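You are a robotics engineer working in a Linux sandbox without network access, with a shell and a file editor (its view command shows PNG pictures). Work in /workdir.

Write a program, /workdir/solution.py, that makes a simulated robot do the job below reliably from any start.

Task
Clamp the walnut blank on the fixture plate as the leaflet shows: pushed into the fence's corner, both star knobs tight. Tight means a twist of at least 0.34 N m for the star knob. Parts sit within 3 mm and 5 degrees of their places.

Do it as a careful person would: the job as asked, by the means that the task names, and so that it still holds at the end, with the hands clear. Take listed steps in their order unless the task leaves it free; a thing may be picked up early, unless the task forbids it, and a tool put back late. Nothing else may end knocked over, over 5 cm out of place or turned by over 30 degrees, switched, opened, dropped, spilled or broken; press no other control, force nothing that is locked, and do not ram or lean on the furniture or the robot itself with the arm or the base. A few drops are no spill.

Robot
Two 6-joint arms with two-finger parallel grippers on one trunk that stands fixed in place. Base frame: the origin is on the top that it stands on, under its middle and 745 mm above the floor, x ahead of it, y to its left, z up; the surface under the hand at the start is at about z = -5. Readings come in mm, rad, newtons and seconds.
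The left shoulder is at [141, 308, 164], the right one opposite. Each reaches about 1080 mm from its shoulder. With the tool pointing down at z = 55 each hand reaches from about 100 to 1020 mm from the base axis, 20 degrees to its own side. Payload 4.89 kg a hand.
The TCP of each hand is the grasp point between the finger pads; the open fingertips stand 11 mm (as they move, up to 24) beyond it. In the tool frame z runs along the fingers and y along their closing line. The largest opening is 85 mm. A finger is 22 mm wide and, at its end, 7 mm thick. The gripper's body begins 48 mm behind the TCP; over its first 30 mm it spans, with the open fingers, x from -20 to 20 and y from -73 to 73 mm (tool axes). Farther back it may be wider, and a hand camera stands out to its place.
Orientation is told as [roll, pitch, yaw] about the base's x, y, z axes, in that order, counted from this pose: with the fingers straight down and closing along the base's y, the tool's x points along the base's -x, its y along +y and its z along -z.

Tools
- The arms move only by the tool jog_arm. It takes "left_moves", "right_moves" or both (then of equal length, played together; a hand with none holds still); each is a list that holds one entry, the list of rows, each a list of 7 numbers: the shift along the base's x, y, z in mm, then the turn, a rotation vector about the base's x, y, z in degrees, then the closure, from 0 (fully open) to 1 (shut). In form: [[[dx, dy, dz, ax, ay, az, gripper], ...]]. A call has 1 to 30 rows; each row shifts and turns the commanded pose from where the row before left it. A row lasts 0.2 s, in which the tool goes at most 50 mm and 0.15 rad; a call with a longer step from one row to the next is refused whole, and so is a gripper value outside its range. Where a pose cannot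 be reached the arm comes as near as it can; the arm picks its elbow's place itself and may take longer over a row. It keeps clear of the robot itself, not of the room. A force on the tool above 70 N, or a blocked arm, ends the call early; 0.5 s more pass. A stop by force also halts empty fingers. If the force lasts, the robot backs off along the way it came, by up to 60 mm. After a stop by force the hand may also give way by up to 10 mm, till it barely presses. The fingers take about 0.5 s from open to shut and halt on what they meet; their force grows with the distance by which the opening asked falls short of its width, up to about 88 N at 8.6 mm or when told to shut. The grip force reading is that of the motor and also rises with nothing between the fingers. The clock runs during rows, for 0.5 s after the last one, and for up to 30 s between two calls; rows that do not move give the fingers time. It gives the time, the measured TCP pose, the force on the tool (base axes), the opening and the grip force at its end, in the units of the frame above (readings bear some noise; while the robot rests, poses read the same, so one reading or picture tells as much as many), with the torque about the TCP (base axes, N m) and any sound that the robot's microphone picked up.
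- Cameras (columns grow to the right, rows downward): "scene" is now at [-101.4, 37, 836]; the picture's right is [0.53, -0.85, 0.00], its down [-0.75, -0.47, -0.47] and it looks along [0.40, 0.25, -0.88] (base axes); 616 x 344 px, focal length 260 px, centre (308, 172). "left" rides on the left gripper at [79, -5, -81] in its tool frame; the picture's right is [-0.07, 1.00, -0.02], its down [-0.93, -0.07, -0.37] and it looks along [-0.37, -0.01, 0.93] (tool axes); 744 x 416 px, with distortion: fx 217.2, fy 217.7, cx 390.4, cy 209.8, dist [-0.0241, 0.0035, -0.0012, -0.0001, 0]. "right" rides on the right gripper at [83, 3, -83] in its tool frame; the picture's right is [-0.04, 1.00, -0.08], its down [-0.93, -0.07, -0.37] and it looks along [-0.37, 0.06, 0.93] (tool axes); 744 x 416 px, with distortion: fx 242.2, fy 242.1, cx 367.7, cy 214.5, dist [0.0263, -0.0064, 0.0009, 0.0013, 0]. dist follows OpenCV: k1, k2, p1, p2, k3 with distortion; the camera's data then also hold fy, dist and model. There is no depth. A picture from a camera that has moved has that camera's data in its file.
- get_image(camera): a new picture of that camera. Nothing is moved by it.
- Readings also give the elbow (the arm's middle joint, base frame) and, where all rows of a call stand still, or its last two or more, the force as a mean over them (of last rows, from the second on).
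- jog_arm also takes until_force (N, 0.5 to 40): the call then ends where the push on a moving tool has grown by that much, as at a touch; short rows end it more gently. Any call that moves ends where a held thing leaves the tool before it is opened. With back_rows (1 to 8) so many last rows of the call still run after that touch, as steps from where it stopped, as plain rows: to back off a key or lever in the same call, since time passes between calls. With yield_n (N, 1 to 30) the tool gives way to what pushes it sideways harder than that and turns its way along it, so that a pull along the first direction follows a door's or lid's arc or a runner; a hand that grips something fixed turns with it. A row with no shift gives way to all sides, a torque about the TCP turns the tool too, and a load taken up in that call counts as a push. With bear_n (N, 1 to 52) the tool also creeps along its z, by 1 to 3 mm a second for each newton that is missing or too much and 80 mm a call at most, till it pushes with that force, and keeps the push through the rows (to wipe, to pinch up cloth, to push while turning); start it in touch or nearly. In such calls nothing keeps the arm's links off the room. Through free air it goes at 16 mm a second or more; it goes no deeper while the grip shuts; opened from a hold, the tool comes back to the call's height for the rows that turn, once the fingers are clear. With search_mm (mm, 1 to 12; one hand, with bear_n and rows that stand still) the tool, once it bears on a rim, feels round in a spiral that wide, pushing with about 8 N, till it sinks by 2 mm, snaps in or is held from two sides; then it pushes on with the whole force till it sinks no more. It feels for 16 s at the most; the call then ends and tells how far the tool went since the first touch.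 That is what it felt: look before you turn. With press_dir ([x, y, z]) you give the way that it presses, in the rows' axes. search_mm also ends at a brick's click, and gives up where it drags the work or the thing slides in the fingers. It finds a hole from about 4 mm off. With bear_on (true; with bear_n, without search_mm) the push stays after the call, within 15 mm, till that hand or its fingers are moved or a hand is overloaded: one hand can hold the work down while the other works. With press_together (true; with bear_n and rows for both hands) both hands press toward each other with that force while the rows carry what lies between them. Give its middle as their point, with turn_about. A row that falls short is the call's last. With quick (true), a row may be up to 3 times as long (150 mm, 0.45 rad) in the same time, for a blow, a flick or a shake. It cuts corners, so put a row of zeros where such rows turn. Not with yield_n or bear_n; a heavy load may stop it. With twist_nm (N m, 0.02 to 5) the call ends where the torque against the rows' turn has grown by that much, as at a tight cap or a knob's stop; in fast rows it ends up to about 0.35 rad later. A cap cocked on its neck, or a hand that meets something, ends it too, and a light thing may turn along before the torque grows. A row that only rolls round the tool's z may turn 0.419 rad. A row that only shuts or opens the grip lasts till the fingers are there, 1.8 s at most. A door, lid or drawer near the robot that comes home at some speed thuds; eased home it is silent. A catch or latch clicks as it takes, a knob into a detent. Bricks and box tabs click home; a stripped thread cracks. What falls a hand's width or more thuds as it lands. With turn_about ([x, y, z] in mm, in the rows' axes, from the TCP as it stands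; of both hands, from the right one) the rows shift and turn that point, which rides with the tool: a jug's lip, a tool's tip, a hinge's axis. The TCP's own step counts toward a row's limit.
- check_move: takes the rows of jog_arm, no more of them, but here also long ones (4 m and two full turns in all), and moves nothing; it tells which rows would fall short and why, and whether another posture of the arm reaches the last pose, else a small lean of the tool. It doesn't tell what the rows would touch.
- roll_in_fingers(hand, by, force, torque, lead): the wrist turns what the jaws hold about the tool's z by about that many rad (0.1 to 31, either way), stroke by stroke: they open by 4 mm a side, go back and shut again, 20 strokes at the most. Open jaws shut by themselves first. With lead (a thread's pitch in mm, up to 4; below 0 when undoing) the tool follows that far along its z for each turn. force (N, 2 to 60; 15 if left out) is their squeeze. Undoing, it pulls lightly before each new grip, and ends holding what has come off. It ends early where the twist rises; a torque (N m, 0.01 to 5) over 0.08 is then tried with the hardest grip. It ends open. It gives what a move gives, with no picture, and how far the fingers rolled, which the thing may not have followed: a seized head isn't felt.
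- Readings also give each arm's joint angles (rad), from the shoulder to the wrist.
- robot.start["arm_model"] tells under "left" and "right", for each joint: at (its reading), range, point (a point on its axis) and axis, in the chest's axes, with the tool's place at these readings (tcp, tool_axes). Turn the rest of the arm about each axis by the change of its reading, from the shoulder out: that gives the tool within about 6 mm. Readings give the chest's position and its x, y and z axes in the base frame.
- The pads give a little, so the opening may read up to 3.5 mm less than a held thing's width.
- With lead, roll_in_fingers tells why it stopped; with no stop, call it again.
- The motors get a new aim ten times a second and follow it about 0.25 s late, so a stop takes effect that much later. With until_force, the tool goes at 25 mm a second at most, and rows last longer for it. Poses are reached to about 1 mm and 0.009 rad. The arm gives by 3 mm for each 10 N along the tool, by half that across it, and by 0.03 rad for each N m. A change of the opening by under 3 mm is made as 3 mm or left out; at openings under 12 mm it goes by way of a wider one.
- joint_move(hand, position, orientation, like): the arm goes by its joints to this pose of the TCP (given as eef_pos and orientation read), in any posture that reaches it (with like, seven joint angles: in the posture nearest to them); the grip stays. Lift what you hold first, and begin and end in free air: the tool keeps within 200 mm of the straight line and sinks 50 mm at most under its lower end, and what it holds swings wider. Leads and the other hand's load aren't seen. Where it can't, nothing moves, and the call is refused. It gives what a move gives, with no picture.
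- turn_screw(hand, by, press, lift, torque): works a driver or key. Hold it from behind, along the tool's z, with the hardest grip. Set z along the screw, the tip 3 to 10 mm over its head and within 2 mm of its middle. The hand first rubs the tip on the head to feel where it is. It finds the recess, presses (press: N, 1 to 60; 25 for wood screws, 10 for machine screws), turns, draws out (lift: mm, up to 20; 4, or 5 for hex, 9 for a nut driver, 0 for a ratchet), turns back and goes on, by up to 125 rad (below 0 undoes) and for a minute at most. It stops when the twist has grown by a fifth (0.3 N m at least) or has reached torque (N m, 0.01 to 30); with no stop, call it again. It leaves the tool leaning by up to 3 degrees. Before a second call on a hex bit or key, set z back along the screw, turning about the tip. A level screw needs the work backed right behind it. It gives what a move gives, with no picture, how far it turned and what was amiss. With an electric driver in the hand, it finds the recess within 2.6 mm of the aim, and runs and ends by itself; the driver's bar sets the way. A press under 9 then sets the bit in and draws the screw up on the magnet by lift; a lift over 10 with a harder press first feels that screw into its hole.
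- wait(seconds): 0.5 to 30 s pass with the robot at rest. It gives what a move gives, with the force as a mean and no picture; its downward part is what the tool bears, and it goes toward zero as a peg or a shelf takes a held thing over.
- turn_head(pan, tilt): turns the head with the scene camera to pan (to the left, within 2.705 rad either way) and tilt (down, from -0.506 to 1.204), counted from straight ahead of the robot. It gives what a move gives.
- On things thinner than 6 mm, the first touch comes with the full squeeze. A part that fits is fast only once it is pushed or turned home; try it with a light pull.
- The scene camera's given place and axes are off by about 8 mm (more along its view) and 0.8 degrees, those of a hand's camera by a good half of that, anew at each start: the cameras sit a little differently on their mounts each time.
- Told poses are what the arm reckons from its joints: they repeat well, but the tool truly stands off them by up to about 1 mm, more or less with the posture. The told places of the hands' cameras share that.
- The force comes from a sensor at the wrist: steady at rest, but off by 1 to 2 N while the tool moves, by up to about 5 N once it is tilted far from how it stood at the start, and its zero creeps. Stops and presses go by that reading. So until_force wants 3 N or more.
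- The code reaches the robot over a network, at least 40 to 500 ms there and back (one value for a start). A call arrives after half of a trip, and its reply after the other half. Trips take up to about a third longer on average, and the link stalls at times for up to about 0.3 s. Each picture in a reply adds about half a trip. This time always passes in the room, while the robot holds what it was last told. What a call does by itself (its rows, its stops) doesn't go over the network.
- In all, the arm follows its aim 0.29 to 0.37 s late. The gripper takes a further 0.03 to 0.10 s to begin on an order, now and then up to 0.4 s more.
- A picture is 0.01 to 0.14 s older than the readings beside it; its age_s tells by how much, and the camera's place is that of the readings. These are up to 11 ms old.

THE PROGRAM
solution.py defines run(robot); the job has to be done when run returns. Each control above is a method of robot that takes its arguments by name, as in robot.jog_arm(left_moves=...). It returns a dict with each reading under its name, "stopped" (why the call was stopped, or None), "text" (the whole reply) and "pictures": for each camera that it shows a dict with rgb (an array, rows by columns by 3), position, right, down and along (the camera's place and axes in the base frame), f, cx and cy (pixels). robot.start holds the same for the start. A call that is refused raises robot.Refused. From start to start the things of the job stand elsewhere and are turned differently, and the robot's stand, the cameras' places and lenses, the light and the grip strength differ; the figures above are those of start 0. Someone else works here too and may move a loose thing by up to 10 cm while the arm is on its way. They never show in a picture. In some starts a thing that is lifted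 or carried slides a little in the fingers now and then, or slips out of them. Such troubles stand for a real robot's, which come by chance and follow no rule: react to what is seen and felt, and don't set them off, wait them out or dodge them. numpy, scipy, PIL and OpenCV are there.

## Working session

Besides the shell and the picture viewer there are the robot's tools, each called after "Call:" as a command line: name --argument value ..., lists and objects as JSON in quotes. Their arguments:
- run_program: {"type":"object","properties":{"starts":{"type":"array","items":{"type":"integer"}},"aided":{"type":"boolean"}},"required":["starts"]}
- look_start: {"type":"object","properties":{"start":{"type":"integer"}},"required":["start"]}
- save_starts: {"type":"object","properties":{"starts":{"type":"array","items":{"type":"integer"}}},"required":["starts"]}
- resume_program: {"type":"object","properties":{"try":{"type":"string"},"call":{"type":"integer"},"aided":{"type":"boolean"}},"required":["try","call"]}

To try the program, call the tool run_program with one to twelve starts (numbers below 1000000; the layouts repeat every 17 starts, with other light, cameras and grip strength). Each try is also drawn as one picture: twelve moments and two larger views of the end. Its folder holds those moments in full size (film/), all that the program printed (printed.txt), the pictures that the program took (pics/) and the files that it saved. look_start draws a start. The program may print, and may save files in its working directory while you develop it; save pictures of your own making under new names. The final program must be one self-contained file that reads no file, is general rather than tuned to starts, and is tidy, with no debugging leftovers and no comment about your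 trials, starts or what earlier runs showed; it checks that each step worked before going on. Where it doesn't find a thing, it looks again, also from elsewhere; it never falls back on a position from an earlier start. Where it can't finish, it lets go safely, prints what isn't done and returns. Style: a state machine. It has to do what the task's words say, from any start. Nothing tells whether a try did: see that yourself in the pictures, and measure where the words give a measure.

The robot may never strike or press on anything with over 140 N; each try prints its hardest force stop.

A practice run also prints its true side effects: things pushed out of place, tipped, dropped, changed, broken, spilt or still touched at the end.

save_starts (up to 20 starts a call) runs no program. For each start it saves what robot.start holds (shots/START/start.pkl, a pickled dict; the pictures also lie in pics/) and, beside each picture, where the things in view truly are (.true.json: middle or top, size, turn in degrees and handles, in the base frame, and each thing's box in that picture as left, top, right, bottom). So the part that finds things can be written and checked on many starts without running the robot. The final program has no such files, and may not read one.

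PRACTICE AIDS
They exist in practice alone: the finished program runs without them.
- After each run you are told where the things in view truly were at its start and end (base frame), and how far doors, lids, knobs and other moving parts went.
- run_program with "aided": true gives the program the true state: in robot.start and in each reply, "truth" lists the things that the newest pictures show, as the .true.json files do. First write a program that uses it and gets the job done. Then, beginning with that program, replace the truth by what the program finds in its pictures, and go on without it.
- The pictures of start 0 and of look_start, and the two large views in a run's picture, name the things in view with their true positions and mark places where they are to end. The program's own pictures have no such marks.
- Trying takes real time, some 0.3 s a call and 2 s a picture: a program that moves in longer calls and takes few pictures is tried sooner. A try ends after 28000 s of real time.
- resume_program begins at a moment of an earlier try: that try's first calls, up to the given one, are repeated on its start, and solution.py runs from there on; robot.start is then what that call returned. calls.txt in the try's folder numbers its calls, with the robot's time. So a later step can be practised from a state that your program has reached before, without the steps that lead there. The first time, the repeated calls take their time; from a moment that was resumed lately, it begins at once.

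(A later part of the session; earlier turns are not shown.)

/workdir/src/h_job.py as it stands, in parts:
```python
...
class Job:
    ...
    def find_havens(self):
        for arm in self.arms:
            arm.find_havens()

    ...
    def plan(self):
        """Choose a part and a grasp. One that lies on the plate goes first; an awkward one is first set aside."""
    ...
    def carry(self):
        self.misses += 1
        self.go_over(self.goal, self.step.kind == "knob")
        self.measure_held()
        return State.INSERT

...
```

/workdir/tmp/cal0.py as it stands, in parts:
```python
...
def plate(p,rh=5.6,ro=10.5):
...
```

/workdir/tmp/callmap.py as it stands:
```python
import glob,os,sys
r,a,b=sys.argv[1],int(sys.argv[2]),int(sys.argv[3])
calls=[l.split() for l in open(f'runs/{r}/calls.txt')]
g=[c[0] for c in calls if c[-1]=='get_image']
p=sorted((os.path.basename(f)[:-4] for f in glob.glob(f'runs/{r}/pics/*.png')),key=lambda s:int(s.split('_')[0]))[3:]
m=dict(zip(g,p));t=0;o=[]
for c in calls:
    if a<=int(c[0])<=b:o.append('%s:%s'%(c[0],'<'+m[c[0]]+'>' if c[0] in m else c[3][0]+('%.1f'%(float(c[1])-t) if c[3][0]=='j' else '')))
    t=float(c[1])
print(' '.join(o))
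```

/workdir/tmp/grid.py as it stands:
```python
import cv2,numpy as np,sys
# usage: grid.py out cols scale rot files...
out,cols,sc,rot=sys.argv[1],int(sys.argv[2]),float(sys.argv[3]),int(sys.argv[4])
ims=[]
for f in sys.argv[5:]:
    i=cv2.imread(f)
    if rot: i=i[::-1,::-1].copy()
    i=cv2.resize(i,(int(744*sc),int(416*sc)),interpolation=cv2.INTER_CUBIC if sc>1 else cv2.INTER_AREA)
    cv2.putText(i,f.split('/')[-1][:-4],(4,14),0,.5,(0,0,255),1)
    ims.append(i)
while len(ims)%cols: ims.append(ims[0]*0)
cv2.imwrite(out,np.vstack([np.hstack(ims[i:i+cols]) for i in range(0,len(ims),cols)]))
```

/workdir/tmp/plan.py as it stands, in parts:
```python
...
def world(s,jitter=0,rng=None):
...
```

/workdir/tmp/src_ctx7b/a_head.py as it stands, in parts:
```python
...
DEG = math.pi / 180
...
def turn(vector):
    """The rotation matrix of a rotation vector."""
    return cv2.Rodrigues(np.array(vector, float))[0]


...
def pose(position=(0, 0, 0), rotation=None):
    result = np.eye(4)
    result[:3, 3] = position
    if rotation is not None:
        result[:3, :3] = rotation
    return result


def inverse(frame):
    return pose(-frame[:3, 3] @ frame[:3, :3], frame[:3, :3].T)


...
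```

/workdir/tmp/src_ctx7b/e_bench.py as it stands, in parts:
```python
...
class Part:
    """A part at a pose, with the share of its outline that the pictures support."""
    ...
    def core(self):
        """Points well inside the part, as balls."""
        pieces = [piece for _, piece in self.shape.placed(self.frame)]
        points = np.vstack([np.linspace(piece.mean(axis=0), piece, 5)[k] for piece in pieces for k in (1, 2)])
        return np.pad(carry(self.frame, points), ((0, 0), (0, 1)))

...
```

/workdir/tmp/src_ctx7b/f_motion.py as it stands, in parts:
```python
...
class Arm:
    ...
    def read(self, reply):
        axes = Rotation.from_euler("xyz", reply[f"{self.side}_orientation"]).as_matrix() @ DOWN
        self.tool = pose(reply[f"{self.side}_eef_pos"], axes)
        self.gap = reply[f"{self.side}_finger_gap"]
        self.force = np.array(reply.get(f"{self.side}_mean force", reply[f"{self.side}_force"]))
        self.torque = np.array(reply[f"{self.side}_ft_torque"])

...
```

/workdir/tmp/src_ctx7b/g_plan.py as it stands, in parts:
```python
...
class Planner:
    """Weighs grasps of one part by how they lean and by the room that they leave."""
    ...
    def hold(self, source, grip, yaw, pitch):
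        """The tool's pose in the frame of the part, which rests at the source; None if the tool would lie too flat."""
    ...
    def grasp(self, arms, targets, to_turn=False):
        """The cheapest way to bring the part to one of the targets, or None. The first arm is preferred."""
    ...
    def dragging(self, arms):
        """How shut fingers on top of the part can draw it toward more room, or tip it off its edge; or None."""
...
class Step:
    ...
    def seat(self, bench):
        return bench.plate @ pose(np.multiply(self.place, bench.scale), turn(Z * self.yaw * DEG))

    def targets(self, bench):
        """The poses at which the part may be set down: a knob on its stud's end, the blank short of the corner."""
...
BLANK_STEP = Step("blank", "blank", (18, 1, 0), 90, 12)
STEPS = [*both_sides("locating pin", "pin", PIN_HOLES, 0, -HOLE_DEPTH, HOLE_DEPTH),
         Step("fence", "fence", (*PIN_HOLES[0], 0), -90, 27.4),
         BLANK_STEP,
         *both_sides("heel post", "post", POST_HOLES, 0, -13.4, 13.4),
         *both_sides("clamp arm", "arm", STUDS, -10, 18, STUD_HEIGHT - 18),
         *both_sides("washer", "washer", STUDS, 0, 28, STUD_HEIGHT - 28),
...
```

Call:
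run_program --starts '[6816,6815,6809,6803,6805,6801,6804,6806,6807,6811,6812,6814]'

```text
start 6816: the program ran to its end; ended at 1087 s after 551 calls; force stops 0; side effects: none; picture: runs/045_start6816/film.png
truly, at the start (base frame, mm): corner fence middle [387.0, 644.0, 0.0], turned -113.0 degrees; walnut blank middle [227.0, 643.0, 3.0], turned -141.0 degrees; locating pin middle [391.0, 124.0, 14.0], turned -71.0 degrees; heel post middle [210.0, 413.0, 15.0], turned 169.0 degrees; clamp arm middle [465.0, 43.0, -1.0], turned -21.0 degrees; thick washer middle [487.0, 373.0, 5.0], turned 169.0 degrees; heel post middle [331.0, 179.0, 15.0], turned 180.0 degrees; clamp arm middle [357.0, 63.0, -1.0], turned -101.0 degrees; thick washer middle [472.0, 295.0, 5.0], turned 169.0 degrees; star knob middle [431.0, 182.0, 6.0], turned -81.0 degrees; star knob middle [263.0, 29.0, 6.0], turned 75.0 degrees; red gear middle [342.0, -34.0, 10.0], turned -157.0 degrees; short spacer middle [332.0, -142.0, -2.0], turned -171.0 degrees; fixture leaflet middle [623.0, 324.0, 129.0], turned -101.0 degrees; yellow gear middle [242.0, -87.0, 10.0], turned -100.0 degrees; tall spacer middle [266.0, -165.0, 5.0], turned 177.0 degrees
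truly, at the end (base frame, mm): corner fence middle [366.0, 374.0, 18.0], turned -101.0 degrees; walnut blank middle [345.0, 361.0, 21.0], turned -101.0 degrees; locating pin middle [372.0, 298.0, 18.0], turned -43.0 degrees; heel post middle [262.0, 319.0, 21.0], turned 40.0 degrees; clamp arm middle [289.0, 314.0, 34.0], turned -100.0 degrees; thick washer middle [320.0, 422.0, 41.0], turned 83.0 degrees; locating pin middle [400.0, 444.0, 18.0], turned 64.0 degrees; heel post middle [284.0, 428.0, 21.0], turned -170.0 degrees; clamp arm middle [311.0, 424.0, 34.0], turned -100.0 degrees; thick washer middle [299.0, 312.0, 41.0], turned 80.0 degrees; star knob middle [297.0, 312.0, 55.0], turned 172.0 degrees; star knob middle [321.0, 422.0, 55.0], turned 28.0 degrees; green gear middle [200.0, -220.0, 11.0], turned -101.0 degrees; yellow gear middle [242.0, -87.0, 10.0], turned -100.0 degrees; tall spacer middle [266.0, -165.0, 5.0], turned 177.0 degrees; tall spacer middle [278.0, -211.0, 5.0], turned 169.0 degrees
The right star knob is tight at 0.60 N m.
The left star knob is tight at 0.64 N m.

start 6815: the program ran to its end; ended at 1328 s after 610 calls; force stops 0; side effects: none; picture: runs/045_start6815/film.png
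truly, at the start (base frame, mm): corner fence middle [208.0, 438.0, -3.0], turned -53.0 degrees; walnut blank middle [-11.0, 248.0, 0.0], turned -46.0 degrees; locating pin middle [274.0, 334.0, 12.0], turned 53.0 degrees; heel post middle [281.0, 41.0, 13.0], turned -13.0 degrees; clamp arm middle [360.0, 63.0, -4.0], turned -86.0 degrees; thick washer middle [332.0, 251.0, 2.0], turned -176.0 degrees; locating pin middle [162.0, 44.0, 12.0], turned -10.0 degrees; heel post middle [234.0, -17.0, 2.0], turned 97.0 degrees; clamp arm middle [345.0, -54.0, -4.0], turned -79.0 degrees; thick washer middle [339.0, 172.0, 2.0], turned -176.0 degrees; star knob middle [-30.0, 123.0, 3.0], turned 170.0 degrees; star knob middle [122.0, -157.0, 3.0], turned -171.0 degrees; fixture leaflet middle [465.0, 323.0, 115.0], turned -80.0 degrees; red gear middle [262.0, -199.0, 8.0], turned 161.0 degrees; short spacer middle [367.0, -284.0, -5.0], turned 173.0 degrees
truly, at the end (base frame, mm): corner fence middle [217.0, 221.0, 17.0], turned -86.0 degrees; walnut blank middle [199.0, 202.0, 19.0], turned -86.0 degrees; locating pin middle [244.0, 146.0, 17.0], turned 96.0 degrees; heel post middle [118.0, 253.0, 19.0], turned 78.0 degrees; clamp arm middle [148.0, 256.0, 33.0], turned -86.0 degrees; thick washer middle [166.0, 140.0, 40.0], turned 94.0 degrees; locating pin middle [232.0, 301.0, 17.0], turned -27.0 degrees; heel post middle [128.0, 137.0, 19.0], turned 65.0 degrees; clamp arm middle [157.0, 140.0, 33.0], turned -85.0 degrees; thick washer middle [158.0, 257.0, 40.0], turned 93.0 degrees; star knob middle [166.0, 138.0, 55.0], turned -86.0 degrees; star knob middle [157.0, 255.0, 55.0], turned -87.0 degrees; yellow gear middle [147.0, -260.0, 8.0], turned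 -168.0 degrees; red gear middle [262.0, -199.0, 8.0], turned 161.0 degrees; tall spacer middle [258.0, -322.0, 2.0], turned -158.0 degrees; green gear middle [186.0, -389.0, 7.0], turned -61.0 degrees
APPROACH: the right arm has no free way
APPROACH: the right arm has no free way
The right star knob is tight at 0.62 N m.
The left star knob is tight at 0.61 N m.

start 6809: the program ran to its end; ended at 1645 s after 762 calls; force stops 0; side effects: none; picture: runs/045_start6809/film.png
truly, at the start (base frame, mm): corner fence middle [361.0, 704.0, -1.0], turned -97.0 degrees; heel post middle [463.0, 96.0, 15.0], turned 73.0 degrees; clamp arm middle [352.0, 197.0, -2.0], turned -29.0 degrees; thick washer middle [393.0, 436.0, 4.0], turned 176.0 degrees; heel post middle [321.0, 27.0, 15.0], turned -157.0 degrees; clamp arm middle [294.0, 145.0, -2.0], turned 50.0 degrees; thick washer middle [388.0, 356.0, 4.0], turned 176.0 degrees; star knob middle [-63.0, 332.0, 6.0], turned -51.0 degrees; star knob middle [156.0, 14.0, 6.0], turned -158.0 degrees; fixture leaflet middle [532.0, 450.0, 117.0], turned -89.0 degrees; red gear middle [299.0, -46.0, 10.0], turned 146.0 degrees; short spacer middle [368.0, -146.0, -3.0], turned 174.0 degrees; tall spacer middle [252.0, -109.0, 4.0], turned -177.0 degrees; short spacer middle [323.0, -183.0, -3.0], turned 143.0 degrees; tall spacer middle [247.0, -155.0, 4.0], turned 169.0 degrees
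truly, at the end (base frame, mm): corner fence middle [274.0, 422.0, 18.0], turned -94.0 degrees; walnut blank middle [254.0, 406.0, 21.0], turned -94.0 degrees; locating pin middle [290.0, 345.0, 18.0], turned -116.0 degrees; heel post middle [175.0, 352.0, 21.0], turned -110.0 degrees; clamp arm middle [211.0, 466.0, 35.0], turned -93.0 degrees; thick washer middle [213.0, 350.0, 42.0], turned -71.0 degrees; locating pin middle [299.0, 498.0, 18.0], turned -116.0 degrees; heel post middle [182.0, 467.0, 21.0], turned 76.0 degrees; clamp arm middle [204.0, 351.0, 35.0], turned -94.0 degrees; star knob middle [214.0, 348.0, 56.0], turned -55.0 degrees; star knob middle [221.0, 464.0, 56.0], turned -27.0 degrees; yellow gear middle [141.0, -86.0, 11.0], turned -119.0 degrees; green gear middle [116.0, -193.0, 10.0], turned -100.0 degrees; tall spacer middle [247.0, -155.0, 4.0], turned 169.0 degrees; tall spacer middle [252.0, -109.0, 4.0], turned -177.0 degrees; tall spacer middle [272.0, -197.0, 4.0], turned -168.0 degrees
TIGHTEN: the pads slip on the right star knob
The right star knob is tight at 0.73 N m.
The left star knob is tight at 0.61 N m.

start 6803: the program ran to its end; ended at 1458 s after 704 calls; force stops 0; side effects: none; picture: runs/045_start6803/film.png
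truly, at the start (base frame, mm): corner fence middle [376.0, 775.0, 4.0], turned -61.0 degrees; walnut blank middle [180.0, 829.0, 7.0], turned 66.0 degrees; locating pin middle [195.0, 518.0, 18.0], turned 87.0 degrees; heel post middle [358.0, 214.0, 19.0], turned 148.0 degrees; clamp arm middle [437.0, 354.0, 3.0], turned -121.0 degrees; thick washer middle [510.0, 546.0, 8.0], turned 177.0 degrees; locating pin middle [156.0, 363.0, 18.0], turned -59.0 degrees; heel post middle [370.0, 311.0, 19.0], turned 83.0 degrees; clamp arm middle [401.0, 216.0, 3.0], turned 17.0 degrees; thick washer middle [505.0, 466.0, 8.0], turned 177.0 degrees; star knob middle [206.0, 192.0, 10.0], turned -13.0 degrees; star knob middle [460.0, 163.0, 10.0], turned -5.0 degrees; short spacer middle [479.0, -3.0, 2.0], turned 129.0 degrees; tall spacer middle [415.0, -17.0, 8.0], turned -161.0 degrees; red gear middle [426.0, 81.0, 15.0], turned 134.0 degrees; tall spacer middle [388.0, 23.0, 8.0], turned -168.0 degrees
truly, at the end (base frame, mm): corner fence middle [390.0, 533.0, 23.0], turned -94.0 degrees; walnut blank middle [370.0, 517.0, 25.0], turned 86.0 degrees; locating pin middle [415.0, 607.0, 23.0], turned -109.0 degrees; heel post middle [293.0, 463.0, 25.0], turned 170.0 degrees; clamp arm middle [322.0, 461.0, 38.0], turned -94.0 degrees; locating pin middle [405.0, 457.0, 23.0], turned -138.0 degrees; heel post middle [300.0, 576.0, 25.0], turned 112.0 degrees; clamp arm middle [328.0, 574.0, 38.0], turned -93.0 degrees; star knob middle [332.0, 460.0, 59.0], turned -9.0 degrees; star knob middle [336.0, 573.0, 59.0], turned 167.0 degrees; white gear middle [251.0, -175.0, 7.0], turned -141.0 degrees; green gear middle [265.0, -22.0, 15.0], turned -114.0 degrees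; fixture leaflet middle [648.0, 454.0, 141.0], turned -92.0 degrees; tall spacer middle [364.0, -127.0, 8.0], turned -165.0 degrees; yellow gear middle [271.0, 81.0, 14.0], turned -176.0 degrees; tall spacer middle [388.0, 23.0, 8.0], turned -168.0 degrees
PICK: the fence isn't between the fingers
TIGHTEN: the pads slip on the right star knob
TIGHTEN: the pads slip on the right star knob
The right star knob is tight at 0.64 N m.
TIGHTEN: the pads slip on the left star knob
TIGHTEN: the pads slip on the left star knob
The left star knob is tight at 0.60 N m.

start 6805: the program ran to its end; ended at 1142 s after 564 calls; force stops 0; side effects: none; picture: runs/045_start6805/film.png
truly, at the start (base frame, mm): corner fence middle [210.0, 815.0, -4.0], turned -128.0 degrees; walnut blank middle [447.0, 789.0, -1.0], turned -61.0 degrees; locating pin middle [491.0, 471.0, 10.0], turned -4.0 degrees; heel post middle [587.0, 154.0, 11.0], turned -144.0 degrees; clamp arm middle [233.0, 431.0, -5.0], turned -160.0 degrees; thick washer middle [538.0, 509.0, 1.0], turned 173.0 degrees; locating pin middle [538.0, 161.0, 10.0], turned 131.0 degrees; heel post middle [214.0, 511.0, 11.0], turned 159.0 degrees; clamp arm middle [477.0, 231.0, -5.0], turned -121.0 degrees; thick washer middle [528.0, 429.0, 1.0], turned 173.0 degrees; star knob middle [482.0, 333.0, 2.0], turned 7.0 degrees; star knob middle [270.0, 114.0, 2.0], turned -138.0 degrees; red gear middle [377.0, 81.0, 5.0], turned 155.0 degrees; tall spacer middle [402.0, 8.0, 0.0], turned 165.0 degrees; yellow gear middle [328.0, -21.0, 5.0], turned 174.0 degrees; short spacer middle [441.0, -21.0, -6.0], turned 165.0 degrees
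truly, at the end (base frame, mm): corner fence middle [419.0, 502.0, 15.0], turned -97.0 degrees; walnut blank middle [397.0, 487.0, 18.0], turned -97.0 degrees; locating pin middle [430.0, 424.0, 15.0], turned -22.0 degrees; heel post middle [329.0, 553.0, 18.0], turned -112.0 degrees; clamp arm middle [343.0, 435.0, 31.0], turned -97.0 degrees; locating pin middle [449.0, 577.0, 15.0], turned -172.0 degrees; heel post middle [315.0, 438.0, 18.0], turned 149.0 degrees; clamp arm middle [359.0, 549.0, 31.0], turned -97.0 degrees; thick washer middle [354.0, 434.0, 38.0], turned 86.0 degrees; star knob middle [354.0, 434.0, 53.0], turned 40.0 degrees; star knob middle [368.0, 546.0, 53.0], turned -49.0 degrees; white gear middle [213.0, -195.0, 0.0], turned -179.0 degrees; green gear middle [218.0, -97.0, 7.0], turned -34.0 degrees; tall spacer middle [343.0, -133.0, 0.0], turned 147.0 degrees; yellow gear middle [328.0, -21.0, 5.0], turned 174.0 degrees; tall spacer middle [404.0, -147.0, 0.0], turned -137.0 degrees
The right star knob is tight at 0.66 N m.
The left star knob is tight at 0.60 N m.

start 6801: the program ran to its end; ended at 1449 s after 739 calls; force stops 0; side effects: none; picture: runs/045_start6801/film.png
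truly, at the start (base frame, mm): corner fence middle [262.0, 744.0, 5.0], turned -69.0 degrees; walnut blank middle [477.0, 751.0, 8.0], turned 76.0 degrees; locating pin middle [515.0, 592.0, 20.0], turned 9.0 degrees; heel post middle [503.0, 245.0, 21.0], turned -106.0 degrees; clamp arm middle [501.0, 351.0, 4.0], turned 170.0 degrees; thick washer middle [543.0, 501.0, 10.0], turned 174.0 degrees; locating pin middle [412.0, 297.0, 20.0], turned -10.0 degrees; clamp arm middle [456.0, 193.0, 4.0], turned -66.0 degrees; thick washer middle [534.0, 422.0, 10.0], turned 174.0 degrees; star knob middle [372.0, 98.0, 12.0], turned -124.0 degrees; star knob middle [511.0, 84.0, 12.0], turned 60.0 degrees; red gear middle [445.0, 29.0, 15.0], turned 174.0 degrees; tall spacer middle [429.0, -53.0, 9.0], turned -152.0 degrees; short spacer middle [490.0, -56.0, 4.0], turned 150.0 degrees; short spacer middle [449.0, -99.0, 4.0], turned 132.0 degrees; tall spacer middle [382.0, -98.0, 9.0], turned 174.0 degrees
truly, at the end (base frame, mm): corner fence middle [424.0, 494.0, 25.0], turned -96.0 degrees; walnut blank middle [403.0, 478.0, 28.0], turned 84.0 degrees; locating pin middle [437.0, 414.0, 25.0], turned 9.0 degrees; heel post middle [333.0, 543.0, 28.0], turned -81.0 degrees; clamp arm middle [350.0, 424.0, 41.0], turned -94.0 degrees; thick washer middle [372.0, 539.0, 48.0], turned 82.0 degrees; locating pin middle [454.0, 569.0, 25.0], turned 22.0 degrees; heel post middle [320.0, 426.0, 28.0], turned 128.0 degrees; clamp arm middle [362.0, 539.0, 41.0], turned -96.0 degrees; thick washer middle [359.0, 423.0, 48.0], turned 89.0 degrees; star knob middle [360.0, 422.0, 63.0], turned -28.0 degrees; star knob middle [370.0, 538.0, 63.0], turned -157.0 degrees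; white gear middle [281.0, -227.0, 9.0], turned -129.0 degrees; green gear middle [267.0, -94.0, 14.0], turned -120.0 degrees; tall spacer middle [333.0, -149.0, 9.0], turned 151.0 degrees; tall spacer middle [382.0, -98.0, 9.0], turned 174.0 degrees
CARRY: the left arm was held up: stopped in row 5 (left hand): the held thing left the tool; the commanded pose is now the measured one
RECOVER: the right heel post slipped out
PICK: the left star knob isn't between the fingers
START_THREAD: the thread of the right star knob doesn't catch
START_THREAD: the thread of the right star knob doesn't catch
START_THREAD: the thread of the right star knob doesn't catch
SET_ASIDE: the right star knob had to be set aside
The right star knob is tight at 0.60 N m.
The left star knob is tight at 0.64 N m.

start 6804: the program ran to its end; ended at 1316 s after 618 calls; force stops 0; side effects: none; picture: runs/045_start6804/film.png
truly, at the start (base frame, mm): corner fence middle [445.0, 438.0, -3.0], turned -88.0 degrees; walnut blank middle [359.0, 605.0, 0.0], turned -91.0 degrees; heel post middle [490.0, 70.0, 12.0], turned 136.0 degrees; clamp arm middle [423.0, 10.0, -4.0], turned -167.0 degrees; thick washer middle [471.0, 269.0, 2.0], turned 176.0 degrees; locating pin middle [150.0, -75.0, 11.0], turned 78.0 degrees; heel post middle [203.0, 95.0, 12.0], turned 125.0 degrees; clamp arm middle [472.0, -54.0, -4.0], turned -28.0 degrees; thick washer middle [466.0, 189.0, 2.0], turned 176.0 degrees; star knob middle [137.0, 184.0, 3.0], turned 141.0 degrees; star knob middle [330.0, 60.0, 3.0], turned 1.0 degrees; red gear middle [312.0, -170.0, 8.0], turned -141.0 degrees; short spacer middle [398.0, -250.0, -4.0], turned 119.0 degrees; fixture leaflet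 middle [639.0, 263.0, 130.0], turned -95.0 degrees; tall spacer middle [336.0, -284.0, 2.0], turned 176.0 degrees; short spacer middle [391.0, -336.0, -4.0], turned 171.0 degrees
truly, at the end (base frame, mm): corner fence middle [351.0, 256.0, 16.0], turned -94.0 degrees; walnut blank middle [331.0, 241.0, 19.0], turned 86.0 degrees; locating pin middle [366.0, 181.0, 16.0], turned 50.0 degrees; heel post middle [254.0, 189.0, 19.0], turned 121.0 degrees; clamp arm middle [289.0, 299.0, 32.0], turned -93.0 degrees; thick washer middle [291.0, 187.0, 38.0], turned 86.0 degrees; locating pin middle [377.0, 330.0, 16.0], turned 148.0 degrees; heel post middle [262.0, 300.0, 19.0], turned 162.0 degrees; clamp arm middle [283.0, 187.0, 32.0], turned -94.0 degrees; thick washer middle [300.0, 298.0, 38.0], turned -94.0 degrees; star knob middle [291.0, 185.0, 52.0], turned -85.0 degrees; star knob middle [298.0, 298.0, 52.0], turned 139.0 degrees; yellow gear middle [198.0, -267.0, 7.0], turned -170.0 degrees; red gear middle [312.0, -170.0, 8.0], turned -141.0 degrees; tall spacer middle [336.0, -284.0, 2.0], turned 176.0 degrees; green gear middle [258.0, -363.0, 8.0], turned -110.0 degrees
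INSERT: the left arm was held up: stopped in row 14 (left hand): the held thing left the tool; the commanded pose is now the measured one
RECOVER: the right locating pin slipped out
CARRY: the left arm was held up: stopped in row 27 (left hand): the held thing left the tool; the commanded pose is now the measured one
RECOVER: the blank slipped out
RECHECK: the blank isn't seen in its place
The right star knob is tight at 0.63 N m.
The left star knob is tight at 0.65 N m.

start 6806: the program ran to its end; ended at 1196 s after 582 calls; force stops 0; side effects: none; picture: runs/045_start6806/film.png
truly, at the start (base frame, mm): corner fence middle [528.0, 612.0, 4.0], turned -108.0 degrees; walnut blank middle [360.0, 597.0, 7.0], turned -32.0 degrees; locating pin middle [209.0, 378.0, 18.0], turned -149.0 degrees; heel post middle [448.0, 233.0, 19.0], turned -68.0 degrees; clamp arm middle [69.0, 236.0, 3.0], turned -97.0 degrees; thick washer middle [515.0, 391.0, 9.0], turned 153.0 degrees; locating pin middle [325.0, 78.0, 18.0], turned -65.0 degrees; heel post middle [171.0, 420.0, 19.0], turned 116.0 degrees; clamp arm middle [408.0, 139.0, 3.0], turned 16.0 degrees; thick washer middle [497.0, 302.0, 9.0], turned 167.0 degrees; star knob middle [181.0, 281.0, 10.0], turned -17.0 degrees; star knob middle [517.0, 126.0, 10.0], turned 164.0 degrees; gear toy leaflet middle [476.0, -494.0, 132.0], turned -103.0 degrees; short spacer middle [363.0, -222.0, 2.0], turned 162.0 degrees; short spacer middle [404.0, -141.0, 2.0], turned 179.0 degrees; short spacer middle [321.0, -258.0, 2.0], turned 167.0 degrees
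truly, at the end (base frame, mm): corner fence middle [395.0, 385.0, 23.0], turned -103.0 degrees; walnut blank middle [373.0, 373.0, 26.0], turned 77.0 degrees; locating pin middle [398.0, 308.0, 23.0], turned 152.0 degrees; heel post middle [313.0, 443.0, 26.0], turned -83.0 degrees; clamp arm middle [315.0, 328.0, 39.0], turned -103.0 degrees; thick washer middle [350.0, 435.0, 46.0], turned 63.0 degrees; locating pin middle [432.0, 455.0, 23.0], turned 2.0 degrees; heel post middle [288.0, 334.0, 26.0], turned 99.0 degrees; clamp arm middle [341.0, 437.0, 39.0], turned -103.0 degrees; thick washer middle [324.0, 325.0, 46.0], turned 80.0 degrees; star knob middle [325.0, 324.0, 60.0], turned -63.0 degrees; star knob middle [348.0, 435.0, 60.0], turned 171.0 degrees; yellow gear middle [165.0, -85.0, 15.0], turned 176.0 degrees; green gear middle [141.0, -193.0, 14.0], turned -155.0 degrees; tall spacer middle [276.0, -188.0, 8.0], turned 155.0 degrees; tall spacer middle [296.0, -146.0, 8.0], turned 167.0 degrees
The right star knob is tight at 0.66 N m.
The left star knob is tight at 0.67 N m.

start 6807: the program ran to its end; ended at 1305 s after 626 calls; force stops 0; side effects: none; picture: runs/045_start6807/film.png
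truly, at the start (base frame, mm): corner fence middle [337.0, 352.0, -3.0], turned -68.0 degrees; walnut blank middle [137.0, 262.0, 0.0], turned -116.0 degrees; locating pin middle [297.0, 258.0, 11.0], turned -172.0 degrees; heel post middle [274.0, -84.0, 12.0], turned 74.0 degrees; clamp arm middle [413.0, -104.0, -4.0], turned 85.0 degrees; thick washer middle [456.0, 130.0, 2.0], turned -170.0 degrees; locating pin middle [331.0, -268.0, 11.0], turned -144.0 degrees; heel post middle [133.0, -251.0, 12.0], turned -14.0 degrees; clamp arm middle [583.0, -143.0, -4.0], turned 81.0 degrees; thick washer middle [470.0, 52.0, 2.0], turned -170.0 degrees; star knob middle [243.0, -375.0, 3.0], turned 94.0 degrees; star knob middle [497.0, -160.0, 3.0], turned -34.0 degrees; fixture leaflet middle [608.0, 141.0, 130.0], turned -82.0 degrees; red gear middle [501.0, -351.0, 8.0], turned 140.0 degrees; short spacer middle [513.0, -433.0, -5.0], turned -116.0 degrees; short spacer middle [558.0, -454.0, -5.0], turned -147.0 degrees
truly, at the end (base frame, mm): corner fence middle [343.0, 88.0, 16.0], turned -80.0 degrees; walnut blank middle [328.0, 68.0, 19.0], turned -80.0 degrees; locating pin middle [377.0, 18.0, 16.0], turned 165.0 degrees; heel post middle [245.0, 109.0, 19.0], turned 36.0 degrees; clamp arm middle [273.0, 115.0, 32.0], turned -79.0 degrees; thick washer middle [283.0, 116.0, 39.0], turned 101.0 degrees; locating pin middle [350.0, 167.0, 16.0], turned -95.0 degrees; heel post middle [265.0, -2.0, 19.0], turned 56.0 degrees; clamp arm middle [293.0, 3.0, 32.0], turned -79.0 degrees; star knob middle [302.0, 3.0, 53.0], turned -110.0 degrees; star knob middle [281.0, 116.0, 53.0], turned 174.0 degrees; yellow gear middle [357.0, -405.0, 8.0],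 turned -136.0 degrees
CARRY: the right arm was held up: stopped in row 11 (right hand): the held thing left the tool; the commanded pose is now the measured one
RECOVER: the fence slipped out
INSERT: the left arm was held up: stopped in row 17 (left hand): the held thing left the tool; the commanded pose is now the measured one
RECOVER: the right heel post slipped out
The right star knob is tight at 0.63 N m.
The left star knob is tight at 0.65 N m.

start 6811: the program ran to its end; ended at 1108 s after 572 calls; force stops 0; side effects: none; picture: runs/045_start6811/film.png
truly, at the start (base frame, mm): corner fence middle [361.0, 297.0, 3.0], turned -73.0 degrees; walnut blank middle [270.0, 439.0, 5.0], turned -177.0 degrees; locating pin middle [600.0, -175.0, 17.0], turned 21.0 degrees; heel post middle [230.0, -50.0, 17.0], turned 63.0 degrees; clamp arm middle [449.0, -139.0, 2.0], turned -119.0 degrees; thick washer middle [499.0, 129.0, 7.0], turned 177.0 degrees; locating pin middle [186.0, -289.0, 17.0], turned 170.0 degrees; heel post middle [339.0, -299.0, 17.0], turned 148.0 degrees; clamp arm middle [324.0, -225.0, 2.0], turned 139.0 degrees; thick washer middle [495.0, 49.0, 7.0], turned 177.0 degrees; star knob middle [189.0, -230.0, 9.0], turned 101.0 degrees; star knob middle [203.0, 16.0, 9.0], turned 28.0 degrees; fixture leaflet middle [656.0, 104.0, 141.0], turned -94.0 degrees; red gear middle [458.0, -375.0, 12.0], turned 177.0 degrees; short spacer middle [479.0, -431.0, 1.0], turned 140.0 degrees; tall spacer middle [333.0, -423.0, 6.0], turned -170.0 degrees
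truly, at the end (base frame, mm): corner fence middle [379.0, 112.0, 21.0], turned -93.0 degrees; walnut blank middle [359.0, 97.0, 24.0], turned 87.0 degrees; locating pin middle [396.0, 38.0, 21.0], turned -21.0 degrees; heel post middle [289.0, 153.0, 24.0], turned 143.0 degrees; clamp arm middle [317.0, 152.0, 37.0], turned -92.0 degrees; locating pin middle [402.0, 186.0, 21.0], turned -101.0 degrees; heel post middle [284.0, 42.0, 24.0], turned 172.0 degrees; clamp arm middle [312.0, 41.0, 37.0], turned -92.0 degrees; thick washer middle [322.0, 41.0, 44.0], turned -96.0 degrees; star knob middle [323.0, 41.0, 58.0], turned -4.0 degrees; star knob middle [326.0, 151.0, 58.0], turned -101.0 degrees; yellow gear middle [263.0, -369.0, 13.0], turned -108.0 degrees; tall spacer middle [333.0, -423.0, 6.0], turned -170.0 degrees; red gear middle [458.0, -375.0, 12.0], turned 177.0 degrees; green gear middle [280.0, -496.0, 13.0], turned -69.0 degrees
The right star knob is tight at 0.67 N m.
The left star knob is tight at 0.62 N m.

start 6812: the program ran to its end; ended at 1283 s after 603 calls; force stops 0; side effects: none; picture: runs/045_start6812/film.png
truly, at the start (base frame, mm): corner fence middle [320.0, 755.0, 2.0], turned 13.0 degrees; walnut blank middle [508.0, 667.0, 4.0], turned 109.0 degrees; locating pin middle [408.0, 272.0, 16.0], turned -175.0 degrees; heel post middle [484.0, 113.0, 17.0], turned 100.0 degrees; clamp arm middle [429.0, 95.0, 1.0], turned 1.0 degrees; thick washer middle [532.0, 451.0, 6.0], turned 170.0 degrees; locating pin middle [379.0, 231.0, 16.0], turned 53.0 degrees; heel post middle [226.0, 574.0, 17.0], turned -85.0 degrees; clamp arm middle [322.0, 112.0, 1.0], turned 25.0 degrees; thick washer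 middle [519.0, 372.0, 6.0], turned 170.0 degrees; star knob middle [485.0, 300.0, 8.0], turned -102.0 degrees; star knob middle [226.0, 409.0, 8.0], turned -3.0 degrees; red gear middle [413.0, 3.0, 12.0], turned 137.0 degrees; yellow gear middle [290.0, 20.0, 11.0], turned 173.0 degrees; tall spacer middle [333.0, -79.0, 7.0], turned -176.0 degrees; short spacer middle [461.0, -96.0, 0.0], turned 147.0 degrees
truly, at the end (base frame, mm): corner fence middle [412.0, 450.0, 20.0], turned -100.0 degrees; walnut blank middle [390.0, 436.0, 23.0], turned 80.0 degrees; locating pin middle [420.0, 372.0, 20.0], turned -145.0 degrees; heel post middle [326.0, 503.0, 23.0], turned 134.0 degrees; clamp arm middle [336.0, 387.0, 36.0], turned -100.0 degrees; thick washer middle [363.0, 497.0, 43.0], turned 83.0 degrees; locating pin middle [445.0, 522.0, 20.0], turned 95.0 degrees; heel post middle [307.0, 391.0, 23.0], turned -122.0 degrees; clamp arm middle [355.0, 499.0, 36.0], turned -99.0 degrees; thick washer middle [345.0, 385.0, 43.0], turned 81.0 degrees; star knob middle [363.0, 495.0, 58.0], turned -126.0 degrees; star knob middle [346.0, 384.0, 58.0], turned -28.0 degrees; green gear middle [217.0, -128.0, 13.0], turned -122.0 degrees; white gear middle [220.0, -268.0, 6.0], turned -174.0 degrees; tall spacer middle [312.0, -188.0, 7.0], turned 149.0 degrees; tall spacer middle [336.0, -137.0, 7.0], turned 170.0 degrees
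The right star knob is tight at 0.66 N m.
The left star knob is tight at 0.61 N m.

start 6814: the program ran to its end; ended at 1342 s after 706 calls; force stops 0; side effects: none; picture: runs/045_start6814/film.png
truly, at the start (base frame, mm): corner fence middle [354.0, 685.0, 1.0], turned -65.0 degrees; walnut blank middle [513.0, 610.0, 4.0], turned 60.0 degrees; locating pin middle [417.0, 203.0, 15.0], turned -46.0 degrees; heel post middle [287.0, 511.0, 16.0], turned 5.0 degrees; clamp arm middle [398.0, 135.0, 0.0], turned 49.0 degrees; thick washer middle [555.0, 384.0, 5.0], turned 165.0 degrees; locating pin middle [523.0, 243.0, 15.0], turned -71.0 degrees; heel post middle [100.0, 144.0, 16.0], turned -20.0 degrees; clamp arm middle [445.0, 45.0, 0.0], turned 138.0 degrees; thick washer middle [534.0, 306.0, 5.0], turned 165.0 degrees; star knob middle [479.0, 175.0, 7.0], turned -99.0 degrees; star knob middle [363.0, 51.0, 7.0], turned 107.0 degrees; red gear middle [396.0, -35.0, 10.0], turned 168.0 degrees; yellow gear middle [206.0, -35.0, 10.0], turned -155.0 degrees; tall spacer middle [281.0, -126.0, 4.0], turned -169.0 degrees; short spacer middle [346.0, -143.0, -1.0], turned 158.0 degrees
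truly, at the end (base frame, mm): corner fence middle [435.0, 393.0, 20.0], turned -105.0 degrees; walnut blank middle [526.0, 413.0, 4.0], turned 75.0 degrees; locating pin middle [476.0, 464.0, 20.0], turned -17.0 degrees; heel post middle [287.0, 511.0, 16.0], turned 5.0 degrees; clamp arm middle [398.0, 135.0, 0.0], turned 49.0 degrees; thick washer middle [586.0, 374.0, -3.0], turned 179.0 degrees; locating pin middle [436.0, 313.0, 20.0], turned -59.0 degrees; heel post middle [100.0, 144.0, 16.0], turned -20.0 degrees; clamp arm middle [445.0, 45.0, 0.0], turned 138.0 degrees; thick washer middle [534.0, 306.0, 5.0], turned 165.0 degrees; star knob middle [479.0, 175.0, 7.0], turned -99.0 degrees; star knob middle [363.0, 51.0, 7.0], turned 107.0 degrees; red gear middle [396.0, -35.0, 10.0], turned 168.0 degrees; short spacer middle [346.0, -143.0, -1.0], turned 158.0 degrees; tall spacer middle [281.0, -126.0, 4.0], turned -169.0 degrees; yellow gear middle [206.0, -35.0, 10.0], turned -155.0 degrees
CARRY: the left arm was held up: stopped in row 13 (left hand): the held thing left the tool; the commanded pose is now the measured one
RECOVER: the blank slipped out
DRAG: the blank had to be drawn clear
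DRAG: the blank had to be drawn clear
DRAG: the blank had to be drawn clear
DRAG: the blank had to be drawn clear
LOOK_FOR: the blank isn't found
DRAG: the blank had to be drawn clear
DRAG: the blank had to be drawn clear
LOOK_FOR: the blank isn't found
Not done: the blank isn't fitted.
Not done: the left heel post isn't fitted.
Not done: the right heel post isn't fitted.
Not done: the left clamp arm isn't fitted.
Not done: the right clamp arm isn't fitted.
Not done: the left washer isn't fitted.
Not done: the right washer isn't fitted.
Not done: the left star knob isn't fitted.
Not done: the right star knob isn't fitted.
```

```bash
cd /workdir; python3 tmp/callmap.py 045_start6814 160 300 | tr ' ' '\n' | grep '<' | tr '\n' ' '; P=runs/045_start6814/pics; L=($(ls $P | grep png | sort -n)); n=${#L[@]}; echo $n; F=""; for i in 43 45 49 55 62 72 95 108 $((n-6)); do F="$F $P/${L[$i]}"; done; python3 tmp/grid.py tmp/a.png 3 0.8 0 $F
```

```text
164:<194_left> 168:<199_left> 171:<202_left> 182:<214_left> 186:<218_left> 190:<222_left> 194:<227_left> 198:<231_left> 203:<237_left> 207:<241_left> 211:<245_left> 223:<259_left> 227:<263_left> 231:<267_left> 235:<271_left> 247:<285_left> 251:<289_left> 257:<295_left> 261:<299_left> 265:<304_left> 270:<309_left> 274:<313_left> 278:<318_left> 290:<331_left> 294:<335_left> 298:<339_left> 148
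```

View /workdir/tmp/a.png

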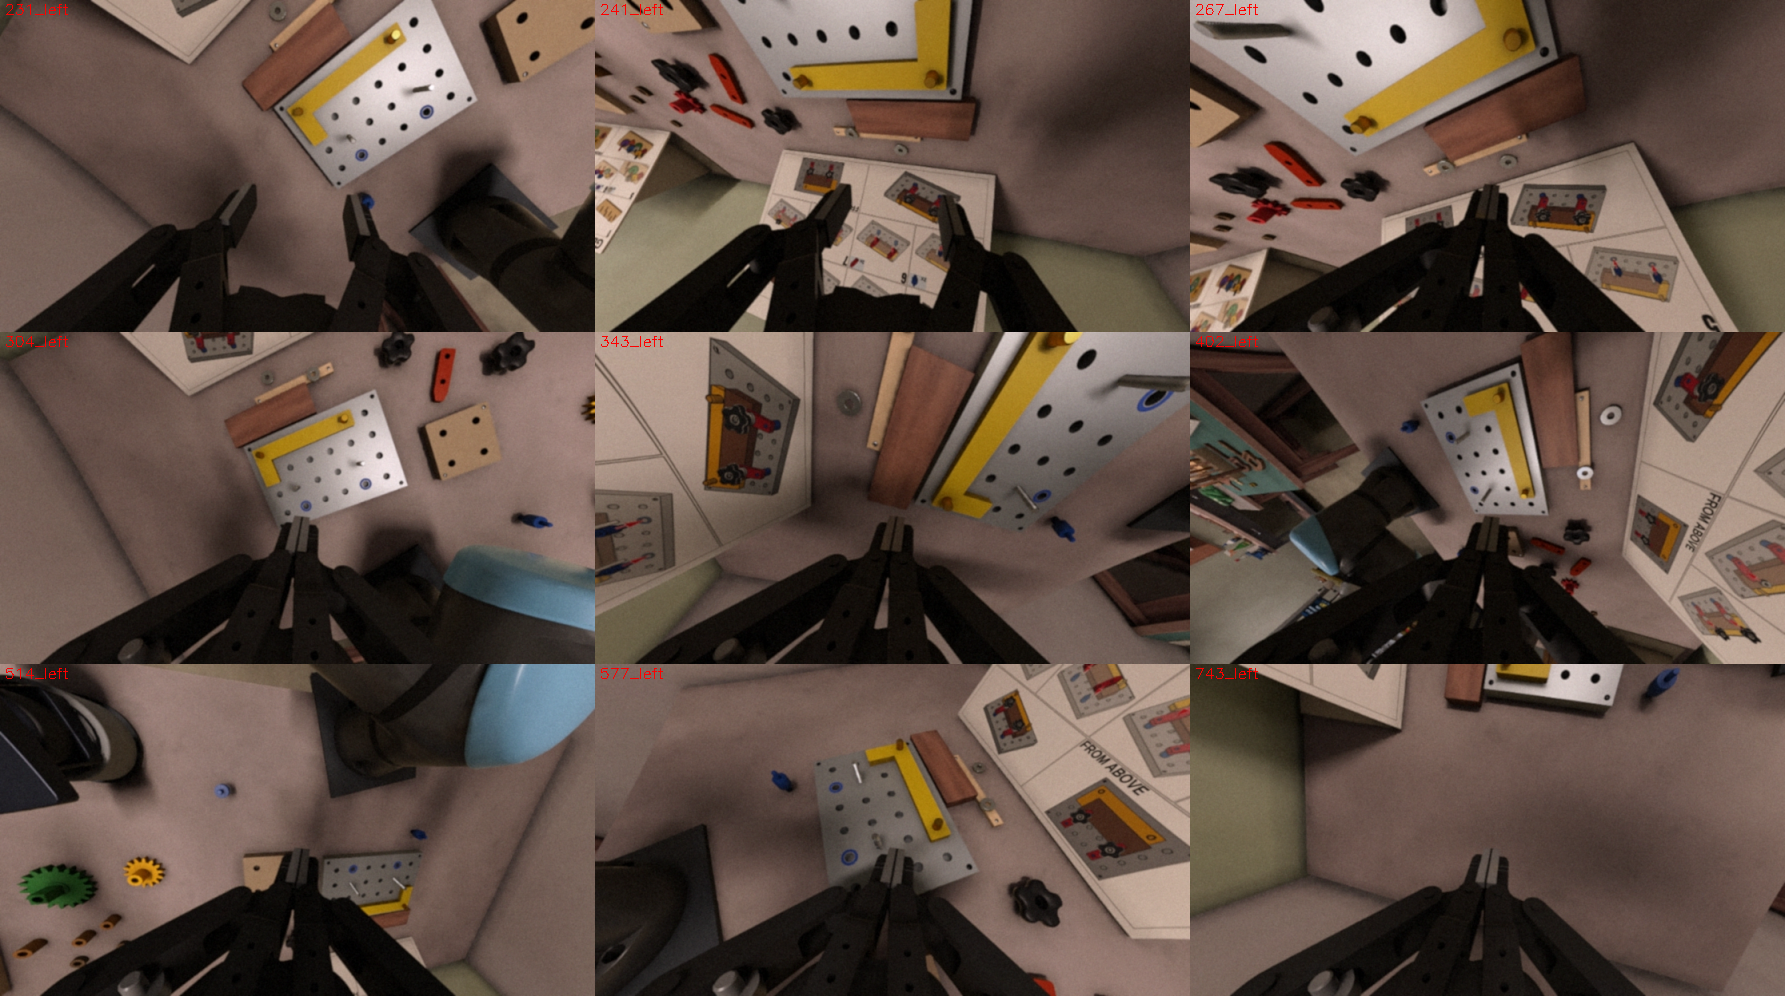

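```bash
cd /workdir; cmp solution.py tmp/final_v5.py; cat tmp/why2.py; sed -n 1,75p tmp/sim.py | cut -c1-230; python3 tmp/callmap.py 045_start6814 210 292
```

```text
import sys;A=sys.argv[1:];sys.argv=sys.argv[:1]
from dev import *
exec(open('/workdir/tmp/plan.py').read().split("if __name__")[0])
b,arms=world(12)
for a in arms:a.find_havens()
p=[p for p in b.loose if p.kind=='washer'][0]
p.frame=pose((549,365,b.table))
print(b.plate[:3,3],heading(b.plate)/DEG,carry(inverse(b.plate),p.middle),carry(inverse(b.leaflet.frame),p.middle),b.leaflet.shape.corners,[ (s.kind,carry(inverse(b.plate),s.middle)) for s in b.stands])
b.leeway=15
for play in PLAYS:
  g=Planner(b,p,play).grasp(arms,STEPS[8].targets(b));print(g and g.cost)
for x in (553,555,540):
  p.frame=pose((x,365,b.table));g=Planner(b,p,2.5).grasp(arms,STEPS[8].targets(b));d=Planner(b,p).dragging(arms);print(x,g and g.cost,d and (d.cost,(d.target-d.source)[:3,3]))
for play in ():
  P=Planner(b,p,play)
  for a in arms:
    for pitch in sorted(PITCHES):
        res=[]
        for src in equal_poses(p):
            h=P.hold(src,P.grips[0],0,pitch*DEG)
            t=src@h
            r,balls=a.freedom(t,P.fingers)
            if balls is None:continue
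            g=P.solids.room(balls[HAND]).min()
            res.append((round(min(r-6,g),1),round(r,1),round(g,1),round(heading(src)/DEG)))
        print(play,a.side,pitch,sorted(res)[-2:])
"""kinematic dry run of the job: no vision, no contact"""
import sys;A=sys.argv[1:];sys.argv=sys.argv[:1]
import dev;from dev import *
exec(open('/workdir/tmp/plan.py').read().split("if __name__")[0])
class Refused(Exception):pass
class Bot(Fake):
    Refused=Refused
    def __init__(s,n):
        super().__init__(n);s.o=dict(s.start);s.T={h:tool_of(s.o,h) for h in SH};s.rows=0
    def check_move(s,**k):return {'text':'every row is in reach'}
    def wait(s,**k):return s.o
    def jog_arm(s,**k):
        h='left' if 'left_moves' in k else 'right'
        for r in k[h+'_moves'][0]:s.T[h]=nudged(s.T[h],np.r_[r[:3],np.multiply(r[3:6],DEG)]);s.rows+=1
        s.o.update({h+'_eef_pos':s.T[h][:3,3],h+'_orientation':Rotation.from_matrix(s.T[h][:3,:3]@DOWN).as_euler('xyz'),h+'_finger_gap':85.2*(1-r[6]),'stopped':None});return s.o
POOL=[carry(inverse(d['plate']),t['centre']) for d in pickle.load(open('/workdir/tmp/layouts.pkl','rb')).values() for t in d['T'] if t['name'].split()[-1] in SHAPES and 'washer' not in t['name']]
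def dry(s,seed):
    b,_=world(s);r=Bot(s);j=Job(r);j.bench.__dict__.update(b.__dict__);b=j.bench;out=[];rng=np.random.default_rng(seed)
    dev.trace=lambda *a:out.append('!'+a[1][0]) if a[0]=='NOTE travel' else None
    for a in j.arms:a.mount.calibrated=True;a.chance=rng;a.look=lambda:b.views[0]
    j.find_havens()
    if seed:
        for p in b.loose:
            for _ in range(20):
                q=Part(p.kind,p.shape,nudged(p.frame,np.r_[rng.normal(size=2)*25,0,0,0,rng.uniform(-3,3)]))
                if seed>100:q.frame=shifted(q.frame,(carry(b.plate,POOL[rng.integers(len(POOL))]+rng.normal(size=3)*15)-q.middle)*(1,1,0))
                if p.kind!='washer' and b.solids([p]).room(np.pad(carry(q.frame,q.shape.corners),((0,0),(0,1)))).min()>22 and b.solids([p]).room(q.core).min()>22 and min(length((q.middle-x)[:2]) for x in SH.values())>108 and lengt
    for a in j.arms:
        T=j.scout.plate_viewpoints(a);list(j.scout.look_from(a,T[:5]+list(a.viewpoints(j.scout.table_points(),(200,300),12))[:3]))
    t0=time.time();b.bumps=[]
    while j.to_fit:
        st=j.step
        for _ in range(4):
            try:
                nx=j.plan()
                if nx is State.LOOK_FOR:out.append(str(j.lost_at.round()));break
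                if nx is not State.APPROACH or j.aside:out.append('!!'+nx.name+' '+st.kind+str(j.grasp.part.middle));b.loose.remove(j.grasp.part);break
                g=j.grasp;a=g.arm;j.held=None;a.load=NO_LOAD
                j.go_over(g.source@g.hold);a.move(a.shaft(g.source@g.hold)[0]);a.set_opening(g.width);j.held=inverse(g.hold);a.load=load_balls(g.part.shape,g.hold);a.rise()
                a.move(j.go_over(j.goal,st.kind=='knob'));j.let_go();b.loose.remove(g.part)
                out.append('~'*(b.leeway>0)+'%s%.0f/%d'%(a.side[0].upper(),g.cost,round(math.acos(min(1,-g.hold[2,2]))/DEG)));break
            except Setback as e:out.append('!!'+st.kind)
        b.fitted[j.to_fit.pop(0)]=Part(st.kind,b.shapes[st.kind],st.seat(b));j.progress()
    for st in STEPS[-2:]:
        for f in(0,1):
            P=Planner(b,b.fitted[st]);g=P.turning(j.usable_arms(),f)
            if not g:out.append('!!noturn');continue
            j.grasp=g
            try:j.go_over(g.source@g.hold,True)
            except Setback as e:out.append('!!turn')
            out.append('%s*%d'%(g.arm.side[0],len(P.sweep(g.arm,g.source@g.hold,g.source[:3,3]))))
    j.park()
    return '%d.%d %.0fs %s'%(s,seed,time.time()-t0,' '.join(out))
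if __name__=='__main__':
    from multiprocessing import Pool
    for l in Pool(os.cpu_count()).starmap(dry,[(s,int(A[0])) for s in (map(int,A[1:]) if A[1:] else range(17))],1):print(l if os.environ.get('ALL') else ' '.join(w for i,w in enumerate(l.split()) if i<2 or not re.fullmatch(r'[LR]\
210:w 211:<245_left> 212:c 213:j2.3 214:j4.7 215:j2.7 216:j3.3 217:j1.1 218:c 219:j2.4 220:c 221:j1.8 222:w 223:<259_left> 224:c 225:j3.5 226:w 227:<263_left> 228:c 229:j2.5 230:w 231:<267_left> 232:c 233:j5.7 234:w 235:<271_left> 236:c 237:j4.2 238:j4.7 239:j2.8 240:j3.3 241:j1.2 242:c 243:j2.3 244:c 245:j2.1 246:w 247:<285_left> 248:c 249:j4.1 250:w 251:<289_left> 252:c 253:j1.1 254:c 255:j2.6 256:w 257:<295_left> 258:c 259:j4.0 260:w 261:<299_left> 262:c 263:j3.0 264:w 265:<304_left> 266:c 267:j6.8 268:j2.5 269:w 270:<309_left> 271:c 272:j3.3 273:w 274:<313_left> 275:c 276:j4.6 277:w 278:<318_left> 279:c 280:j2.3 281:j4.8 282:j2.8 283:j3.4 284:j1.1 285:c 286:j2.3 287:c 288:j1.9 289:w 290:<331_left> 291:c 292:j3.2
```

```bash
cd /workdir && cat > tmp/why3.py <<'E'
import sys;A=sys.argv[1:];sys.argv=sys.argv[:1]
from dev import *
exec(open('/workdir/tmp/plan.py').read().split("if __name__")[0])
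b,arms=world(14)
for a in arms:a.find_havens()
for st in STEPS[:3]:
    b.fitted[st]=Part(st.kind,b.shapes[st.kind],st.seat(b)); b.loose.remove([p for p in b.loose if p.kind==st.kind][0])
p=[p for p in b.loose if p.kind=='blank'][0]
p.frame=pose((526,413,b.table),turn(Z*75*DEG))
print(carry(inverse(b.plate),p.middle),[(s.kind,carry(inverse(b.plate),s.middle)) for s in b.stands],len(p.shape.corners),p.core.shape)
b.leeway=15;F=p.frame
for dy in (-60,-30,0,18,36,54,72):
  p.frame=F@pose((dy,0,0));g=Planner(b,p,2.5).grasp(arms,BLANK_STEP.targets(b));d=Planner(b,p).dragging(arms);print(dy,g and (round(g.cost),g.hold[:3,3]),d and (round(d.cost),(d.target-d.source)[:3,3]@b.plate[:3,:3]))
E
./py tmp/why3.py; grep -n "class Part" -A42 src/d_parts.py | grep -n -A8 "def core"; grep -n "def room" -A16 src/e_arm.py | head -40
```

```text
[119.65  61.85 -10.62] [('rack', array([155.  ,  -0.  , -15.38])), ('block', array([ -48.  , -233.  ,  -10.17]))] 8 (16, 4)
-60 None (0, array([18.  , -0.07,  0.  ]))
-30 None (1, array([17.37, -4.73, -0.  ]))
0 None (0, array([18.  , -0.07,  0.  ]))
18 None (0, array([18.  , -0.07,  0.  ]))
36 (8, array([-36.92,   0.  ,  34.45])) (0, array([18.  , -0.07,  0.  ]))
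54 (5, array([-36.82,   0.  ,  32.91])) (0, array([ 12.68, -12.78,  -0.01]))
72 (4, array([-19.38,   0.  ,  32.91])) (0, array([17.41,  4.59,  0.  ]))
58:def room_between(balls, others):
59-    return float((cdist(balls[:, :3], others[:, :3]) - balls[:, 3:] - others[:, 3]).min())
60-
61-
62-class Posture:
63-    """An arm with its elbow up and its tool at a given pose. Its wrist is offset toward the robot's middle."""
64-
65-    def __init__(self, shoulder, tool):
66-        self.tool = tool
67-        inward = -math.copysign(1, shoulder[1])
68-        forward = tool[:3, 2]
69-        wrist = tool[:3, 3] - TOOL_LENGTH * forward
70-        dx, dy, dz = wrist - shoulder
71-        radius = math.sqrt(max(dx * dx + dy * dy - WRIST_ASIDE ** 2, 1.0))
72-        self.pan = wrap(math.atan2(dy, dx) - math.atan2(inward * WRIST_ASIDE, radius))
73-        ahead = np.array([math.cos(self.pan), math.sin(self.pan), 0.0])
74-        link = (forward @ ahead) * Z - forward[2] * ahead
```

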